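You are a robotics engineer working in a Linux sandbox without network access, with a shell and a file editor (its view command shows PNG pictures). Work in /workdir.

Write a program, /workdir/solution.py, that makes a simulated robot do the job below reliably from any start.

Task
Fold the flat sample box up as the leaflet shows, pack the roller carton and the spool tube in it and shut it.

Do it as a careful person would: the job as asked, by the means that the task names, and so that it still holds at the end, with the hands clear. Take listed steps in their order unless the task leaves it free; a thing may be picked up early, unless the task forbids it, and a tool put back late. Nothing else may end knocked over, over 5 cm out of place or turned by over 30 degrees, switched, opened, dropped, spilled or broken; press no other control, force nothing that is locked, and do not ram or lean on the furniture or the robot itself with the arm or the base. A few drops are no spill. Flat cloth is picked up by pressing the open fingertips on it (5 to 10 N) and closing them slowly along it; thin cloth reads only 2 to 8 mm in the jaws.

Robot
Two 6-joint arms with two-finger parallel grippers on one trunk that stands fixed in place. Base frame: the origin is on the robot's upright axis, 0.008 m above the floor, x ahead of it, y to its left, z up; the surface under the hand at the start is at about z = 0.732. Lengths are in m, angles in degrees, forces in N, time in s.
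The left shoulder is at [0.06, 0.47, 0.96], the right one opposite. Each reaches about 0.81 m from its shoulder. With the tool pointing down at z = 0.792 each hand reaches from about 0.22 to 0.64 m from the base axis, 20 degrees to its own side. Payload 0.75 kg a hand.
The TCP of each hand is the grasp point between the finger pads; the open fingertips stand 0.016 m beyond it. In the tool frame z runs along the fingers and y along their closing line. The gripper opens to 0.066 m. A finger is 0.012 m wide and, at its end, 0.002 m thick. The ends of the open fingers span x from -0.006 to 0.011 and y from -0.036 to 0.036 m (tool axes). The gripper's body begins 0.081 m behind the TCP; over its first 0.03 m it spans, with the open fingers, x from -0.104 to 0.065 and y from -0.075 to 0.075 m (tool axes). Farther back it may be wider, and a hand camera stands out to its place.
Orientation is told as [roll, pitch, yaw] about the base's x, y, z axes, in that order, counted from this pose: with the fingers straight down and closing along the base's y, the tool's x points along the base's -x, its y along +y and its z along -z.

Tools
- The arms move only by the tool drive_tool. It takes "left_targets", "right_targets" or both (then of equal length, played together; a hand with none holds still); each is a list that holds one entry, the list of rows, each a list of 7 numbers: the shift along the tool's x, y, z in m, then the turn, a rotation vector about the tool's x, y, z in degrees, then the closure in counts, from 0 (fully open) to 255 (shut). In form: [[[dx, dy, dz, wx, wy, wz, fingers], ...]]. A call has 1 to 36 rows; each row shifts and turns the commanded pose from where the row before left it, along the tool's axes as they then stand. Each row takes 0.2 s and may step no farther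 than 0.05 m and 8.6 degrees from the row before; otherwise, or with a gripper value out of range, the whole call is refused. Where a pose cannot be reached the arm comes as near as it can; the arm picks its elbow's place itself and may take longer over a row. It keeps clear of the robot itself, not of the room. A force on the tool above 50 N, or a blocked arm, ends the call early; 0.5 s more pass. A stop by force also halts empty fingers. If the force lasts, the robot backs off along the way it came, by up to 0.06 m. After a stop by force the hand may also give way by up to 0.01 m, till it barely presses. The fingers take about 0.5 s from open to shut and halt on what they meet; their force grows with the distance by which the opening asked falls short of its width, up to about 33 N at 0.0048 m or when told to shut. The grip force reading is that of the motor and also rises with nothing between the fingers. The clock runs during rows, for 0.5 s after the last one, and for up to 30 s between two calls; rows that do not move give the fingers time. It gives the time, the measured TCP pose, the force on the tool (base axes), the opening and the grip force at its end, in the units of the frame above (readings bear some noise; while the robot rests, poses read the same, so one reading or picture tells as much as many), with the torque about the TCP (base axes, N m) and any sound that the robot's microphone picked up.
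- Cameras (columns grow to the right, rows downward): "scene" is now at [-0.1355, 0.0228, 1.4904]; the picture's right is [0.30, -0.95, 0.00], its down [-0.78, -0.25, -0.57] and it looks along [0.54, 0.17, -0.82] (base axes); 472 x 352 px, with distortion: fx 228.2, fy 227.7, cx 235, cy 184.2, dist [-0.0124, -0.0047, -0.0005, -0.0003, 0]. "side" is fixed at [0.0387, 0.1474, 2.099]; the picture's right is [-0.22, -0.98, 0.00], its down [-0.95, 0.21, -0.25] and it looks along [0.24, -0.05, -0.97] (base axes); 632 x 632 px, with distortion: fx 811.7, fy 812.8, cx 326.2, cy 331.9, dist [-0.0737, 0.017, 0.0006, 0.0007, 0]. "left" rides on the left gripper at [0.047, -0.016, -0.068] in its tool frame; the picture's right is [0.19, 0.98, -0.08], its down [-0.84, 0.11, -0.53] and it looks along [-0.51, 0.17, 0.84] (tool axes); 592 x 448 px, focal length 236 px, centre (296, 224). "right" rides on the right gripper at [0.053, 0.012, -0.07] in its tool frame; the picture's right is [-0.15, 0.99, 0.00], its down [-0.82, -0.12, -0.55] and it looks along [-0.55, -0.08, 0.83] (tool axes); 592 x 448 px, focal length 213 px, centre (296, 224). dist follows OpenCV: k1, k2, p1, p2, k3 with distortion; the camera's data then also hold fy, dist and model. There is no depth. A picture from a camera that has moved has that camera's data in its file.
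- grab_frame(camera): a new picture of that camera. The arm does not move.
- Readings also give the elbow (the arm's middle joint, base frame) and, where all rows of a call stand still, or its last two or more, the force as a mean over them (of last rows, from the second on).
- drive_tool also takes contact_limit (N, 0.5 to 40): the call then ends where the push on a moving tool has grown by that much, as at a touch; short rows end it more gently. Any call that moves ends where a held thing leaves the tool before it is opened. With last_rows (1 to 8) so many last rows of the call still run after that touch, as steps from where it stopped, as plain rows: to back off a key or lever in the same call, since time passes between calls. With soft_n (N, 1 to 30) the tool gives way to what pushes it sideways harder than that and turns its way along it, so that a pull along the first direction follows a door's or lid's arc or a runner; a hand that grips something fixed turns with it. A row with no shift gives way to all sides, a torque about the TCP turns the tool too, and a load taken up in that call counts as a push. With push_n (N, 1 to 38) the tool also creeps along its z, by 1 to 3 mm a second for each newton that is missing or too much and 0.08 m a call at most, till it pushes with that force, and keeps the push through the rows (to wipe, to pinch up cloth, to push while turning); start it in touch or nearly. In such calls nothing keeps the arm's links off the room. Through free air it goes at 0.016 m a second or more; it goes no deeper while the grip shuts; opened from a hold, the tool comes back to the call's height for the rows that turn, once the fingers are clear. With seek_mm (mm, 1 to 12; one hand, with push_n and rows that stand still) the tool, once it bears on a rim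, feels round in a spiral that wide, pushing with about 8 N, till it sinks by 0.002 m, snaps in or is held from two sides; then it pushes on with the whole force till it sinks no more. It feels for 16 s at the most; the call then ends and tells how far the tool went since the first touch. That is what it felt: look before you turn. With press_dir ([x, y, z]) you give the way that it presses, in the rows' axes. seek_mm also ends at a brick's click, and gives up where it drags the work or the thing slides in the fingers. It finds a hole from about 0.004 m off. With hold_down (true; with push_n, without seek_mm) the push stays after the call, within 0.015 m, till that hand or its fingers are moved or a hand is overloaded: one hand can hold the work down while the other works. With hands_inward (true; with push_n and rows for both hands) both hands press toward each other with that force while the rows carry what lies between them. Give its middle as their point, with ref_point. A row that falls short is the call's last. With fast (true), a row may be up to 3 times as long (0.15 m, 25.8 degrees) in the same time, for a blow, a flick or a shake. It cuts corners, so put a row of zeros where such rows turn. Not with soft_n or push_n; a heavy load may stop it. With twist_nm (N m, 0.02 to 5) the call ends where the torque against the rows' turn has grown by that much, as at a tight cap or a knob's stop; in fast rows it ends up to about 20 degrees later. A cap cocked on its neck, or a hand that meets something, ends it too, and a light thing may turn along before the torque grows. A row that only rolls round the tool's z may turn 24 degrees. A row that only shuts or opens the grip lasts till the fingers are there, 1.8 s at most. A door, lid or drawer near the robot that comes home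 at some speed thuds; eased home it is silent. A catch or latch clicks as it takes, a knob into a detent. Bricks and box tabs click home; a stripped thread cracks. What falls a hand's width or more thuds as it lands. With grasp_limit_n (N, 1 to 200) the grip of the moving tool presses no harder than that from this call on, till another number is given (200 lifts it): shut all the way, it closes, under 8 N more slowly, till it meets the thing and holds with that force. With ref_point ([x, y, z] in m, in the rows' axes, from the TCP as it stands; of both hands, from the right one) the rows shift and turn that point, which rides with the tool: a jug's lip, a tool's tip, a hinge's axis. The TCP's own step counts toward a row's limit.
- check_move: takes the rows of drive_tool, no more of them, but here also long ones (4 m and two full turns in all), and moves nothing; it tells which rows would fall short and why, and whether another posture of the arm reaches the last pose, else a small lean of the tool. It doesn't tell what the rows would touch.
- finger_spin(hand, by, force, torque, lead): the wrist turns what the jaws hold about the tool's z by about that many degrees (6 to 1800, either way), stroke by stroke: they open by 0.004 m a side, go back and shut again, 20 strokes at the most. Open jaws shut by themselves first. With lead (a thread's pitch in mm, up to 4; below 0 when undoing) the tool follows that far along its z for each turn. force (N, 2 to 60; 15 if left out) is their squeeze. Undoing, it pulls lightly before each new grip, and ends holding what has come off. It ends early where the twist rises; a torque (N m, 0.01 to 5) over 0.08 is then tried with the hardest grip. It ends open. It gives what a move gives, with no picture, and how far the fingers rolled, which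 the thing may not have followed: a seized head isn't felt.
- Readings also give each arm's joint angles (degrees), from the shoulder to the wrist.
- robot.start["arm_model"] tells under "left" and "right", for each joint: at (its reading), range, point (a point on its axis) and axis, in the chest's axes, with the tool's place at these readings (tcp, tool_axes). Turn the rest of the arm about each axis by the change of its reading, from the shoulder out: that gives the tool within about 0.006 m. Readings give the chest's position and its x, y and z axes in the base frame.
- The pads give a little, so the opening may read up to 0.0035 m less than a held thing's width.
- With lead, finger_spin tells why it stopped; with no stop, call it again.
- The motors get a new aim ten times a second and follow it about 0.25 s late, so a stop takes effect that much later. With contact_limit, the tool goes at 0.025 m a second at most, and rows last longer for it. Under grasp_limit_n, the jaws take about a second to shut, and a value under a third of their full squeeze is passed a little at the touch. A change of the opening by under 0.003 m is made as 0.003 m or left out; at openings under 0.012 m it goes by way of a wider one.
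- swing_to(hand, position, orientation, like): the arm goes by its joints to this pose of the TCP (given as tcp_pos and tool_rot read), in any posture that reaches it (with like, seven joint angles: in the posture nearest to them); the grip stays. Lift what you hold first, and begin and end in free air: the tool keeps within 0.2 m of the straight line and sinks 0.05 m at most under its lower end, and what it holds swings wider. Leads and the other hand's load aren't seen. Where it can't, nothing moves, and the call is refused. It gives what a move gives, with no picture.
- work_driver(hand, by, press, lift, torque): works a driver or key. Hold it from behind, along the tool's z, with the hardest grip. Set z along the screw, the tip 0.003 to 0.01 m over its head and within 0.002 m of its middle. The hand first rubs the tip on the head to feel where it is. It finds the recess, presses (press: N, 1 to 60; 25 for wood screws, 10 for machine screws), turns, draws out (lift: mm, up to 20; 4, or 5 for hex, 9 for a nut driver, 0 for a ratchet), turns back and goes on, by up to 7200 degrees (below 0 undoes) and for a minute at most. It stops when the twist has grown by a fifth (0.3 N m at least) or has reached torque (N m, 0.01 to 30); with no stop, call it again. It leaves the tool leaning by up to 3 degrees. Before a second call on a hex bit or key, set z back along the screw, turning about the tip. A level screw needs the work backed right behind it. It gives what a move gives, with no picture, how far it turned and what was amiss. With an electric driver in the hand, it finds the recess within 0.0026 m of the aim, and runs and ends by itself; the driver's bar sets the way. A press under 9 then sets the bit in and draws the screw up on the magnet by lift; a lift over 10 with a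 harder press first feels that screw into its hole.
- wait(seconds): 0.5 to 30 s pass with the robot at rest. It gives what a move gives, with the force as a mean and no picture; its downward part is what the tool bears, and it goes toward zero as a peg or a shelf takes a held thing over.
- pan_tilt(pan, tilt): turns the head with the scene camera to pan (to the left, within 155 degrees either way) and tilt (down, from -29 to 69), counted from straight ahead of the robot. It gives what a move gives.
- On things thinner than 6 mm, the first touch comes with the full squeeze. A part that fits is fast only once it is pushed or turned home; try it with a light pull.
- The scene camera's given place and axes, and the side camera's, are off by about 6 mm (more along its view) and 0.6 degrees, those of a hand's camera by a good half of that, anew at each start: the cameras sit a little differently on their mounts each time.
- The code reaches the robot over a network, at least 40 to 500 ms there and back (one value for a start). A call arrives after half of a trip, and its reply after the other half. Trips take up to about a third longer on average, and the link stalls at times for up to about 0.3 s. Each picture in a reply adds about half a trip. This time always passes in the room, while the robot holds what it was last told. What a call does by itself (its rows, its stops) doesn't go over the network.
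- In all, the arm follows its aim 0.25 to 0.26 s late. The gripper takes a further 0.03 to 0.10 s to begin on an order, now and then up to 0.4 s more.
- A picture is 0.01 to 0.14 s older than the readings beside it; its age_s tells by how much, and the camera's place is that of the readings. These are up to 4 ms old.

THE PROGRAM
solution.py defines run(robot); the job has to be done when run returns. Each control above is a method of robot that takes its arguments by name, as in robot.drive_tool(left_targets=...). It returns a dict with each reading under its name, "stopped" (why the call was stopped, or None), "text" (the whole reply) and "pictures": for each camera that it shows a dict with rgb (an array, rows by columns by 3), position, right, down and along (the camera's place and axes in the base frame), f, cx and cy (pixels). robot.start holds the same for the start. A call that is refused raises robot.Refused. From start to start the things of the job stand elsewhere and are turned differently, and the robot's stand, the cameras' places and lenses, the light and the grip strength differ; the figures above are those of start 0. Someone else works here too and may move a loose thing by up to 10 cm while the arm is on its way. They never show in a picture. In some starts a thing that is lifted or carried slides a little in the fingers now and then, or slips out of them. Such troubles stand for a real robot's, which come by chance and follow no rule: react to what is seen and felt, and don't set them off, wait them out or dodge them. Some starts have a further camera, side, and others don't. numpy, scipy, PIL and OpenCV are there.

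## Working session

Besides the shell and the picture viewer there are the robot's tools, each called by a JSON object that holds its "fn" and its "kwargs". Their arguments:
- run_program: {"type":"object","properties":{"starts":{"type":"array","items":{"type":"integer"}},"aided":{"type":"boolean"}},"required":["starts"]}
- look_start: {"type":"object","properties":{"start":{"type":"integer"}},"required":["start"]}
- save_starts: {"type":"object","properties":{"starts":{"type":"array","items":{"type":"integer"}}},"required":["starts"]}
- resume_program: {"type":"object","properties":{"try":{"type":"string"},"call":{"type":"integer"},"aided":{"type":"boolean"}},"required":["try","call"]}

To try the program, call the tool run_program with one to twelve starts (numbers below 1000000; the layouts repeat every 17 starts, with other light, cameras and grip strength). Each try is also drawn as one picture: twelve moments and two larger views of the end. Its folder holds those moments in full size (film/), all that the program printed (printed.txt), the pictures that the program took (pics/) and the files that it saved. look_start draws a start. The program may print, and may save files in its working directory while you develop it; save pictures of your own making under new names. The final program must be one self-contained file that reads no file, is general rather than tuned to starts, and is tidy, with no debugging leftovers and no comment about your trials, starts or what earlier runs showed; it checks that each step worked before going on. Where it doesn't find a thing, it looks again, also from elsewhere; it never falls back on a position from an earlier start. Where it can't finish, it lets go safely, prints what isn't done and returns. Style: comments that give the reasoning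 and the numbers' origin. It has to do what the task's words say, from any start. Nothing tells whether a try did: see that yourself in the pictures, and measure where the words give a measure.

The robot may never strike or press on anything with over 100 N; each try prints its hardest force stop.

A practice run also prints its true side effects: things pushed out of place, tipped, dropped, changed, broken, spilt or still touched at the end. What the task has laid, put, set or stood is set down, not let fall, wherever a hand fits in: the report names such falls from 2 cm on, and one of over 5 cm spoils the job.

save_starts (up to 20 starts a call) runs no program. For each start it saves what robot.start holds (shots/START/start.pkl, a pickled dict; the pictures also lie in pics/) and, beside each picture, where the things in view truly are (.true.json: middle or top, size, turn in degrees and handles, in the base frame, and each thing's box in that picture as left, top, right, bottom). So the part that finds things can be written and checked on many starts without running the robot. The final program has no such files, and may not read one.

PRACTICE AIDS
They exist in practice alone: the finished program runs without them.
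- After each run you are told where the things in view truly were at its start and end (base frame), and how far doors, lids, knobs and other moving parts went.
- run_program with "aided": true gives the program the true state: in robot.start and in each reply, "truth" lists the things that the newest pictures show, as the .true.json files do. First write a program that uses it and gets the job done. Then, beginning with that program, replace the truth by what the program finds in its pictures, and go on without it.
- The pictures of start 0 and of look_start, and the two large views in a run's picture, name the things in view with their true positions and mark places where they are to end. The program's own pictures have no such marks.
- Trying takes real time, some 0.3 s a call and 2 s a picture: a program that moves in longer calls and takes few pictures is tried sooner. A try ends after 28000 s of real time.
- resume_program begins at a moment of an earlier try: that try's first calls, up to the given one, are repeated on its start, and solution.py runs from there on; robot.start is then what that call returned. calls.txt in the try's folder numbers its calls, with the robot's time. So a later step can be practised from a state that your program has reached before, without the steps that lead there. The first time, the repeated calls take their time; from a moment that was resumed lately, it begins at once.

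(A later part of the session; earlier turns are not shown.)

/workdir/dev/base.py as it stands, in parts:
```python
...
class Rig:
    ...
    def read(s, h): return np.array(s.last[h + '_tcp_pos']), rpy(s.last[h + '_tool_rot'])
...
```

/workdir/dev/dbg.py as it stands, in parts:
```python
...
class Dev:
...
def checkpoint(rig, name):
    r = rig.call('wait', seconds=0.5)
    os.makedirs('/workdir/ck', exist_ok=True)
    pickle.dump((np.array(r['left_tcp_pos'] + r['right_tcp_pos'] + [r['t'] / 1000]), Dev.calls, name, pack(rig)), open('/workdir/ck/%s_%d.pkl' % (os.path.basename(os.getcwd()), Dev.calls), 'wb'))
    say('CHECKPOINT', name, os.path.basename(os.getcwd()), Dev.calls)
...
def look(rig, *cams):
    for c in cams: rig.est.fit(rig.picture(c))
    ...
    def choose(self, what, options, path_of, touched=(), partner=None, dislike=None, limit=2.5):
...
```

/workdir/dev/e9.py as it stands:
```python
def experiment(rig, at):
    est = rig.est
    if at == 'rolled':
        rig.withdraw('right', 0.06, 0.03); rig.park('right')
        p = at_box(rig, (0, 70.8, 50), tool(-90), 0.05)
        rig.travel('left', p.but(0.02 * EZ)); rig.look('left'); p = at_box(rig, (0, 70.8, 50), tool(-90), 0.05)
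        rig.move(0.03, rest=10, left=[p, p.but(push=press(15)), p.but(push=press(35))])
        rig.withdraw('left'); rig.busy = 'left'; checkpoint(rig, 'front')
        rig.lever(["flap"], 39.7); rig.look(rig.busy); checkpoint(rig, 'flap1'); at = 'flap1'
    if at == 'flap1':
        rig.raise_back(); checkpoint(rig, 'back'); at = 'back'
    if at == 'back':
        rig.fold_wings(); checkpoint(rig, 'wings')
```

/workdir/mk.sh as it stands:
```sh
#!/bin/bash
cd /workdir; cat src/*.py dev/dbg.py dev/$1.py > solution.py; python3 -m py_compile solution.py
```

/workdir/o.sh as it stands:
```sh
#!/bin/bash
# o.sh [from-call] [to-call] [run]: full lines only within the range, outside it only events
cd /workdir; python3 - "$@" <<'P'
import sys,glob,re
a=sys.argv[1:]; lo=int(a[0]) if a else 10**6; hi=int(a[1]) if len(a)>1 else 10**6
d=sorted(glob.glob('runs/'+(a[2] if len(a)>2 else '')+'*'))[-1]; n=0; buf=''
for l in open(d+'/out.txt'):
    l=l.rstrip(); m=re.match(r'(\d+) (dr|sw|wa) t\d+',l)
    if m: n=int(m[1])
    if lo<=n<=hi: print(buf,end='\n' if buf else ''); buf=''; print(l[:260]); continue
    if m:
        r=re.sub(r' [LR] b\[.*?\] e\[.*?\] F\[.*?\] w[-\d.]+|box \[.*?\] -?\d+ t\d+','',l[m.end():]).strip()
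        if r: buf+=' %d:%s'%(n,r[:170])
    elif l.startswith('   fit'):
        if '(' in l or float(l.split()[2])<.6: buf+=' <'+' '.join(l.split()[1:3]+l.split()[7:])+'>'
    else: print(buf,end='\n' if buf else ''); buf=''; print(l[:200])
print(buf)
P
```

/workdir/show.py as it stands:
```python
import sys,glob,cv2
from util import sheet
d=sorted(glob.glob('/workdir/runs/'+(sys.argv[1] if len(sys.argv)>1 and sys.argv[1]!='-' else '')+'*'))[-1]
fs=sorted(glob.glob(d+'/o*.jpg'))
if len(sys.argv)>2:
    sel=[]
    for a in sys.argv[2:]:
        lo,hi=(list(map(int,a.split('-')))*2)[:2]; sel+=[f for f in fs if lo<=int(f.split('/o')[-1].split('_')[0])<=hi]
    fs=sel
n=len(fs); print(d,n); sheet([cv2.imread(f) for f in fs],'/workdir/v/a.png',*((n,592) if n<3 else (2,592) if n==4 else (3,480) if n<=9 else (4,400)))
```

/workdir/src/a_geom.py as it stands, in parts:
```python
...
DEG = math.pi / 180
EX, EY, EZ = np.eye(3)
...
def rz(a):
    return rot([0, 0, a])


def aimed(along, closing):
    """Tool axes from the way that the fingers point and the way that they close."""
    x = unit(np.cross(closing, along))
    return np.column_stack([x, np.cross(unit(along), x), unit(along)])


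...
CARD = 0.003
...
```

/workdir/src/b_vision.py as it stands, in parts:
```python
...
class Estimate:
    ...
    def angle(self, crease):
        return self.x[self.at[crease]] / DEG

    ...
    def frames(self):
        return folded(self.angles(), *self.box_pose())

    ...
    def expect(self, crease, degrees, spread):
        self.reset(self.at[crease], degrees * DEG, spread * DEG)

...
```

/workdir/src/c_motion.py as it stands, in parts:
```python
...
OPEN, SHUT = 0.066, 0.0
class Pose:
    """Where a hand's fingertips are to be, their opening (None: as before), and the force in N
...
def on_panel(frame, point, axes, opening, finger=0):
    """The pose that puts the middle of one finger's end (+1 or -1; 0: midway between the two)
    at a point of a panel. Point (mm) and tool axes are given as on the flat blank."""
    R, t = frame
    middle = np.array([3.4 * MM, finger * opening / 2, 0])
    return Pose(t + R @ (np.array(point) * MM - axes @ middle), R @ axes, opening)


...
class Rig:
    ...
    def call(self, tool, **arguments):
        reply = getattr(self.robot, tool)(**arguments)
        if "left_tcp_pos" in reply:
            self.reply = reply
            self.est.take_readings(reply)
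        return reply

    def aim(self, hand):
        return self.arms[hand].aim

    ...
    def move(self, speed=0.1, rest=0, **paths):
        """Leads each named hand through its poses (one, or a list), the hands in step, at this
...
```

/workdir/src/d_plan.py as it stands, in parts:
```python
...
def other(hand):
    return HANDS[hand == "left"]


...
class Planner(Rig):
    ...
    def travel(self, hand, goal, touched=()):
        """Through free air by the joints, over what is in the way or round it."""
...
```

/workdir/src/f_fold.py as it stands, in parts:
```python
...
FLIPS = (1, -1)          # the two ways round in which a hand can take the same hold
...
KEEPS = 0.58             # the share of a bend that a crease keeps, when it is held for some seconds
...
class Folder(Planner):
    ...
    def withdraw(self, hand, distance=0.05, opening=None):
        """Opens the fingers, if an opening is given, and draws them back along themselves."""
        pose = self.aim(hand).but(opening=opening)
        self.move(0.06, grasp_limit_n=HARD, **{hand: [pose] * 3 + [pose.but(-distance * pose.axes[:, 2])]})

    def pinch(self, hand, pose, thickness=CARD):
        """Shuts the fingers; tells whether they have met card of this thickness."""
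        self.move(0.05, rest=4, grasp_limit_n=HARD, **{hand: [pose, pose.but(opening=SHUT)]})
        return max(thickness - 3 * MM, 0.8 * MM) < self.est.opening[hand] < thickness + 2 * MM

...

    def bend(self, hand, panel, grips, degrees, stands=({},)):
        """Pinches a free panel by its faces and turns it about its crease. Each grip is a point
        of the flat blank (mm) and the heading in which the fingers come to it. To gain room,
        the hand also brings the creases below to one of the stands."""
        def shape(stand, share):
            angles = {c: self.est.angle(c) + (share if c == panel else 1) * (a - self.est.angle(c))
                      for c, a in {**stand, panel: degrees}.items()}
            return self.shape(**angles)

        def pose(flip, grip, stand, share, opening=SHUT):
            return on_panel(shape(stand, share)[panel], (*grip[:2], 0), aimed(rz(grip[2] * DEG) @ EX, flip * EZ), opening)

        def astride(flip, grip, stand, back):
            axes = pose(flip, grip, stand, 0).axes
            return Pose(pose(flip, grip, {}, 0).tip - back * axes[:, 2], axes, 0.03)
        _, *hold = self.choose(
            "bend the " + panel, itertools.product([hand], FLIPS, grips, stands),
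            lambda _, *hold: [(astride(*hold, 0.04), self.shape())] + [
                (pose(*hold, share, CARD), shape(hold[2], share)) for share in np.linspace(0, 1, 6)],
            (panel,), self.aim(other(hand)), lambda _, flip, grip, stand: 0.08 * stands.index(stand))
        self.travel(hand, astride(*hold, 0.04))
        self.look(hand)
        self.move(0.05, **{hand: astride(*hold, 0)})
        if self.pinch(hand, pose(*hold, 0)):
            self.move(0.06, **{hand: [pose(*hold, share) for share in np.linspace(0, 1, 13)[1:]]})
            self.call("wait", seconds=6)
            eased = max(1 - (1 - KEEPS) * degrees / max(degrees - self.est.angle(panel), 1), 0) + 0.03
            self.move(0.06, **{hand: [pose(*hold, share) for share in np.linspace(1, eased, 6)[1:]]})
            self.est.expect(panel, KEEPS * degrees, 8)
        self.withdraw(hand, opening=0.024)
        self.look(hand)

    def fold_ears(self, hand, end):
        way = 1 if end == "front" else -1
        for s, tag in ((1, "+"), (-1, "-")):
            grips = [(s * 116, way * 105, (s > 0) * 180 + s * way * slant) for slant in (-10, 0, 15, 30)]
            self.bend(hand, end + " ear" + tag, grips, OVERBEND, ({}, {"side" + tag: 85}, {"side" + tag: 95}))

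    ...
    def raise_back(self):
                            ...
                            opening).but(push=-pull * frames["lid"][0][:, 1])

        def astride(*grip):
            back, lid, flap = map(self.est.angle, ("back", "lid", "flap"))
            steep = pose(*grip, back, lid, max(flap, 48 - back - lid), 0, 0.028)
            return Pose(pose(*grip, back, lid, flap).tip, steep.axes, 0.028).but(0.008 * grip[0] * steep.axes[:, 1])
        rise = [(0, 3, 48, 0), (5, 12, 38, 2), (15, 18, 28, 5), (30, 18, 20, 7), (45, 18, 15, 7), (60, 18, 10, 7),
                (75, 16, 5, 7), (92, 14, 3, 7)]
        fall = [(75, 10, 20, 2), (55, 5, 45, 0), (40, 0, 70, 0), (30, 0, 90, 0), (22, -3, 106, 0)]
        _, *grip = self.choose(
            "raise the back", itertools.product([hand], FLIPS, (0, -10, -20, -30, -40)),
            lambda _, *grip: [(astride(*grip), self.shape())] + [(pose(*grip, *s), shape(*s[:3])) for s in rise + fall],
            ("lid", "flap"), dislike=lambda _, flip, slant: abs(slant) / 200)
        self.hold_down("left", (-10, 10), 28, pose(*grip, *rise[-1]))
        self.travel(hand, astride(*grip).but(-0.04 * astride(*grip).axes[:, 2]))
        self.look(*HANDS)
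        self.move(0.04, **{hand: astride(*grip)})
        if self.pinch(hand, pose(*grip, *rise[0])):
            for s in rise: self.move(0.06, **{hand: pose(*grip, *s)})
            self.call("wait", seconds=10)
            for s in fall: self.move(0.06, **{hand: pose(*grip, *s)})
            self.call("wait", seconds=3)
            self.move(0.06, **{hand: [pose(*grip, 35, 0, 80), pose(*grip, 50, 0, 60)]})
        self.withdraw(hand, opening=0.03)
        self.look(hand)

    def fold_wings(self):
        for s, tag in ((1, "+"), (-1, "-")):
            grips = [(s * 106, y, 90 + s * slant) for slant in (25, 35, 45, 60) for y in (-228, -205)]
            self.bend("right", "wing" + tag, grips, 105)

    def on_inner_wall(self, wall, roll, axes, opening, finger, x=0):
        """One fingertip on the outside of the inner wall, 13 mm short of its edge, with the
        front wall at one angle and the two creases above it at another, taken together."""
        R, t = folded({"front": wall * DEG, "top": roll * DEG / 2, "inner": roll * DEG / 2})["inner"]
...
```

```bash
cd /workdir
python3 - <<'P'
s=open('src/f_fold.py').read()
a=s.index("    def bend(self"); b=s.index("    def fold_ears")
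s=s[:a]+'''    def bend(self, hand, panel, grips, degrees, stands=({},)):
        """Pinches a free panel by its faces and turns it about its crease. Each grip is a point
        of the flat blank (mm) and the heading in which the fingers come to it. To gain room,
        the hand may also move a crease below: a stand gives its first and last angle."""
        def shape(stand, share):
            spans = {**stand, panel: (None, degrees)}
            return self.shape(**{c: b + (1 - share) * ((a or self.est.angle(c)) - b) for c, (a, b) in spans.items()})

        def pose(flip, grip, frames, opening=SHUT):
            return on_panel(frames[panel], (*grip[:2], 0), aimed(rz(grip[2] * DEG) @ EX, flip * EZ), opening)

        def astride(flip, grip, stand, back):
            axes = pose(flip, grip, shape(stand, 0)).axes
            return Pose(pose(flip, grip, self.shape()).tip - back * axes[:, 2], axes, 0.03)

        def path(_, flip, grip, stand):
            shapes = [shape(stand, share) for share in np.linspace(0, 1, 6)]
            return [(astride(flip, grip, stand, 0.04), self.shape())] + [(pose(flip, grip, s, CARD), s) for s in shapes]
        _, *hold, stand = self.choose("bend the " + panel, itertools.product([hand], FLIPS, grips, stands), path, (panel,),
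                                      self.aim(other(hand)), lambda _, flip, grip, stand: 0.08 * stands.index(stand))
        self.travel(hand, astride(*hold, stand, 0.04))
        self.look(hand)
        self.move(0.05, **{hand: astride(*hold, stand, 0)})
        if self.pinch(hand, pose(*hold, shape(stand, 0))):
            self.move(0.06, **{hand: [pose(*hold, shape(stand, share)) for share in np.linspace(0, 1, 13)[1:]]})
            self.call("wait", seconds=6)
            eased = {c: (b, a or self.est.angle(c)) for c, (a, b) in stand.items()}
            eased[panel] = (degrees, KEEPS * degrees + 3)
            self.move(0.06, **{hand: [pose(*hold, self.shape(**{c: a + k * (b - a) for c, (a, b) in eased.items()}))
                                      for k in np.linspace(0.2, 1, 5)]})
            self.est.expect(panel, KEEPS * degrees, 8)
        self.withdraw(hand, opening=0.024)
        self.look(hand)

'''+s[b:]
s=s.replace("{\"side\" + tag: 85}, {\"side\" + tag: 95}","{\"side\" + tag: (85, 85)}, {\"side\" + tag: (95, 88)}")
s=s.replace("        fall = [(75, 10, 20, 2), (55, 5, 45, 0), (40, 0, 70, 0), (30, 0, 90, 0), (22, -3, 106, 0)]\n","        fall = [(80, 12, 5, 2), (68, 10, 8, 0), (56, 8, 12, 0)]\n")
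s=s.replace('''            for s in rise: self.move(0.06, **{hand: pose(*grip, *s)})
            self.call("wait", seconds=10)
            for s in fall: self.move(0.06, **{hand: pose(*grip, *s)})
            self.call("wait", seconds=3)
            self.move(0.06, **{hand: [pose(*grip, 35, 0, 80), pose(*grip, 50, 0, 60)]})
''','''            self.move(0.06, **{hand: [pose(*grip, *s) for s in rise]})
            self.call("wait", seconds=20)
            self.move(0.06, **{hand: [pose(*grip, *s) for s in fall]})
''')
s=s.replace('''            self.bend("right", "wing" + tag, grips, 105)
''','''            self.bend("right", "wing" + tag, grips, 105)
        checkpoint(self, 'wings')
        grips = [(1.1 * slant, -280, 90 + slant) for slant in (0, -20, -30, -40, -50)]
        self.bend("right", "flap", grips, 105, [{"back": (None, a)} for a in (50, 40, 30, 20, 12)])
''')
open('src/f_fold.py','w').write(s)
P
sed -i "s/rig.fold_wings(); checkpoint(rig, 'wings')/rig.fold_wings(); checkpoint(rig, 'flap')/" dev/e9.py; ./mk.sh e9
```

```text
(no output)
```

{"fn": "resume_program", "kwargs": {"try": "025_start15", "call": 233, "aided": true}}

```text
start 15: the program ran to its end; ended at 687 s after 43 calls; force stops 0; side effects: sample box is still touched; picture: runs/026_start15/film.png
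truly, at the start (base frame, m): flat sample box middle [0.48, 0.018, 0.751], turned -177.0 degrees; roller carton middle [0.578, 0.303, 0.759], turned -54.0 degrees; flat sample box inside top [0.48, 0.016, 0.752], turned -177.0 degrees; spool tube middle [0.332, 0.272, 0.76], turned -32.0 degrees; flat sample box right side middle [0.369, 0.012, 0.751], turned to 0.0 degrees (shut 90.0, open 0.0); flat sample box right back ear middle [0.375, -0.086, 0.751], turned to 0.0 degrees (shut 90.0, open 0.0); flat sample box right front ear middle [0.364, 0.112, 0.751], turned to -0.0 degrees (shut 90.0, open 0.0); flat sample box back wall middle [0.485, -0.081, 0.751], turned to -0.0 degrees (shut 90.0, open 0.0); flat sample box right lid wing middle [0.39, -0.182, 0.751], turned to 0.0 degrees (shut 90.0, open 0.0); flat sample box inner wall middle [0.472, 0.17, 0.751], turned to 0.0 degrees (shut 90.0, open 0.0); flat sample box front wall middle [0.475, 0.116, 0.751], turned to -0.0 degrees (shut 90.0, open 0.0); flat sample box wall top middle [0.473, 0.143, 0.751], turned to -0.0 degrees (shut 90.0, open 0.0); flat sample box lid middle [0.49, -0.173, 0.751], turned to 0.0 degrees (shut 90.0, open 0.0); flat sample box left side middle [0.59, 0.023, 0.751], turned to 0.0 degrees (shut 90.0, open 0.0); flat sample box left back ear middle [0.595, -0.074, 0.751], turned to 0.0 degrees (shut 90.0, open 0.0); flat sample box left front ear middle [0.585, 0.123, 0.751], turned to -0.0 degrees (shut 90.0, open 0.0)
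truly, at the end (base frame, m): flat sample box middle [0.388, 0.008, 0.751], turned 179.0 degrees; roller carton middle [0.578, 0.303, 0.759], turned -54.0 degrees; flat sample box inside top [0.388, 0.006, 0.752], turned 179.0 degrees; spool tube middle [0.302, 0.421, 0.76], turned -32.0 degrees; flat sample box inner wall middle [0.389, 0.075, 0.775], turned to 89.5 degrees (shut 90.0, open 0.0); flat sample box front wall middle [0.39, 0.082, 0.775], turned to 89.4 degrees (shut 90.0, open 0.0); flat sample box wall top middle [0.39, 0.079, 0.799], turned to 89.7 degrees (shut 90.0, open 0.0); flat sample box lid flap middle [0.385, -0.199, 0.895], turned to 60.3 degrees (shut 90.0, open 0.0); flat sample box left side middle [0.475, 0.007, 0.775], turned to 89.1 degrees (shut 90.0, open 0.0); flat sample box right side middle [0.302, 0.009, 0.775], turned to 89.1 degrees (shut 90.0, open 0.0); flat sample box back wall middle [0.387, -0.085, 0.765], turned to 36.8 degrees (shut 90.0, open 0.0); flat sample box left back ear middle [0.447, -0.066, 0.775], turned to 84.6 degrees (shut 90.0, open 0.0); flat sample box right back ear middle [0.327, -0.064, 0.775], turned to 84.6 degrees (shut 90.0, open 0.0); flat sample box lid middle [0.386, -0.154, 0.828], turned to 7.4 degrees (shut 90.0, open 0.0); flat sample box left lid wing middle [0.477, -0.147, 0.841], turned to 59.6 degrees (shut 90.0, open 0.0); flat sample box right lid wing middle [0.295, -0.144, 0.841], turned to 59.4 degrees (shut 90.0, open 0.0)
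truly, parts that move: flat sample box right side turns from 90 (shut) to 0 (open) degrees: 0 at the start, 0 to 89.2 on the way, 89.1 at the end; flat sample box right back ear turns from 90 (shut) to 0 (open) degrees: 0 at the start, 0 to 90 on the way, 84.6 at the end; flat sample box right front ear turns from 90 (shut) to 0 (open) degrees: -0 at the start, -0 to -0 on the way, -0 at the end; flat sample box back wall turns from 90 (shut) to 0 (open) degrees: -0 at the start, -0 to 90.5 on the way, 36.8 at the end; flat sample box right lid wing turns from 90 (shut) to 0 (open) degrees: 0 at the start, 0 to 103.2 on the way, 59.4 at the end; flat sample box inner wall turns from 90 (shut) to 0 (open) degrees: 0 at the start, 0 to 99.4 on the way, 89.5 at the end; flat sample box front wall turns from 90 (shut) to 0 (open) degrees: -0 at the start, -0 to 89.5 on the way, 89.4 at the end; flat sample box wall top turns from 90 (shut) to 0 (open) degrees: -0 at the start, -0 to 89.7 on the way, 89.7 at the end
```

```bash
cd /workdir && ./o.sh; python3 show.py - 245-300
```

```text
restored 233 flap1 0.00024494897427829084
  plan raise the back ('right', 1.0, -20.0) {'wrist': 4} 0.1s
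  plan hold the box down ('left', -10.0, 90.0, 35.0) {'other hand': 17, 'card': 19} 0.3s
 234:be+=74 be-=75 flap=33 front=89 inner=89 side+=90 side-=89 top=90 240:fe+=90 241:back=2 flap=46 lid=2 242:back=90 be+=90 be-=90 flap=4 lid=16 244:back=57 be+=87 be-=87 flap=12 lid=8 245:back=44 flap=16
CHECKPOINT back 026_start15 247
  plan bend the wing+ ('right', 1.0, (106, -228, 115), {}) {'card': 10} 0.1s
 252:wing+=103 254:wing+=64 255:wing+=60
  plan bend the wing- ('right', -1.0, (-106, -228, 55), {}) {'wrist': 12} 0.1s
 261:wing-=103 263:back=42 be+=85 be-=85 lid=10 wing-=64 264:lid=7 wing-=60
CHECKPOINT wings 026_start15 266
  plan bend the flap ('right', 1.0, (0.0, -280, 90), {'back': (None, 20)}) {} 0.2s
 270:flap=18 271:back=20 be+=80 be-=80 flap=104 273:back=40 be+=85 be-=85 flap=64 274:back=37 flap=60
CHECKPOINT flap 026_start15 276

/workdir/runs/026_start15 7
```

```bash
cd /workdir && ls -la . src dev && wc -l src/* dev/*.py
```

```text
.:
total 92572
drwxr-xr-x 11 agent agent     4096 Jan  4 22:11 .
drwxr-xr-x 22 root  root      4096 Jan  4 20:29 ..
drwxr-xr-x  2 agent agent     4096 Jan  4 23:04 __pycache__
-rw-r--r--  1 agent agent 53054927 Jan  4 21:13 cal.pkl
-rw-r--r--  1 agent agent  3322426 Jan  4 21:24 cal2.pkl
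drwxr-xr-x  2 agent agent     4096 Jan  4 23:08 ck
drwxr-xr-x  2 agent agent     4096 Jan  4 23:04 dev
-rw-r--r--  1 agent agent 38194740 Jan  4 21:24 fing.pkl
-rw-r--r--  1 agent agent     3977 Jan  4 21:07 fit0.py
-rw-r--r--  1 agent agent     2755 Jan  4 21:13 fit1.py
-rw-r--r--  1 agent agent      865 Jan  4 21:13 fit2.py
-rw-r--r--  1 agent agent      245 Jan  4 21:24 lib.py
-rwxr-xr-x  1 agent agent      108 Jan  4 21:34 mk.sh
-rwxr-xr-x  1 agent agent      886 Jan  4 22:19 o.sh
drwxr-xr-x  2 agent agent     4096 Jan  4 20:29 pics
drwxr-xr-x 27 agent agent     4096 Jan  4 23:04 runs
drwxr-xr-x 27 agent agent     4096 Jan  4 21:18 shots
-rw-r--r--  1 agent agent      524 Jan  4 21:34 show.py
-rw-r--r--  1 agent agent    71705 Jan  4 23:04 solution.py
drwxr-xr-x  2 agent agent     4096 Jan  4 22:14 src
drwxr-xr-x  3 agent agent     4096 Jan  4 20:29 start0
-rw-r--r--  1 agent agent     1029 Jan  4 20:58 t1.py
-rw-r--r--  1 agent agent     1139 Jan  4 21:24 t10.py
-rw-r--r--  1 agent agent     1109 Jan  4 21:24 t11.py
-rw-r--r--  1 agent agent     1316 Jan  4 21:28 t12.py
-rw-r--r--  1 agent agent      544 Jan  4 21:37 t13.py
-rw-r--r--  1 agent agent      717 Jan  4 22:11 t14.py
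-rw-r--r--  1 agent agent      885 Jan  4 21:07 t2.py
-rw-r--r--  1 agent agent     1252 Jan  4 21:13 t3.py
-rw-r--r--  1 agent agent      642 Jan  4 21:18 t4.py
-rw-r--r--  1 agent agent      631 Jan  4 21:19 t5.py
-rw-r--r--  1 agent agent     1227 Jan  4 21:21 t6.py
-rw-r--r--  1 agent agent      699 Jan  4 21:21 t7.py
-rw-r--r--  1 agent agent     1425 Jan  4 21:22 t8.py
-rw-r--r--  1 agent agent     1367 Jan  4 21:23 t9.py
-rw-r--r--  1 agent agent      840 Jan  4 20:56 tools_show.py
-rw-r--r--  1 agent agent     1236 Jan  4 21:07 util.py
drwxr-xr-x  2 agent agent     4096 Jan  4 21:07 v

dev:
total 60
drwxr-xr-x  2 agent agent 4096 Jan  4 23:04 .
drwxr-xr-x 11 agent agent 4096 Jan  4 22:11 ..
-rw-r--r--  1 agent agent 2809 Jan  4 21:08 base.py
-rw-r--r--  1 agent agent 9769 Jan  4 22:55 dbg.py
-rw-r--r--  1 agent agent 1678 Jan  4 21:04 e1.py
-rw-r--r--  1 agent agent 1878 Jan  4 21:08 e2.py
-rw-r--r--  1 agent agent 2285 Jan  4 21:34 e3.py
-rw-r--r--  1 agent agent 2206 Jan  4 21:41 e4.py
-rw-r--r--  1 agent agent 1628 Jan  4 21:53 e5.py
-rw-r--r--  1 agent agent 1148 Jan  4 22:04 e6.py
-rw-r--r--  1 agent agent  663 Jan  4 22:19 e7.py
-rw-r--r--  1 agent agent  210 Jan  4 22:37 e8.py
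-rw-r--r--  1 agent agent  707 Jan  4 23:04 e9.py

src:
total 76
drwxr-xr-x  2 agent agent  4096 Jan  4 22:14 .
drwxr-xr-x 11 agent agent  4096 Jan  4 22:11 ..
-rw-r--r--  1 agent agent  9785 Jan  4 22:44 a_geom.py
-rw-r--r--  1 agent agent 17918 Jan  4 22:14 b_vision.py
-rw-r--r--  1 agent agent  7276 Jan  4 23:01 c_motion.py
-rw-r--r--  1 agent agent  7218 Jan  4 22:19 d_plan.py
-rw-r--r--  1 agent agent 19032 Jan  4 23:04 f_fold.py
  248 src/a_geom.py
  353 src/b_vision.py
  148 src/c_motion.py
  146 src/d_plan.py
  326 src/f_fold.py
   52 dev/base.py
  146 dev/dbg.py
   19 dev/e1.py
   30 dev/e2.py
   33 dev/e3.py
   36 dev/e4.py
   28 dev/e5.py
   16 dev/e6.py
   12 dev/e7.py
    6 dev/e8.py
   13 dev/e9.py
 1612 total
```

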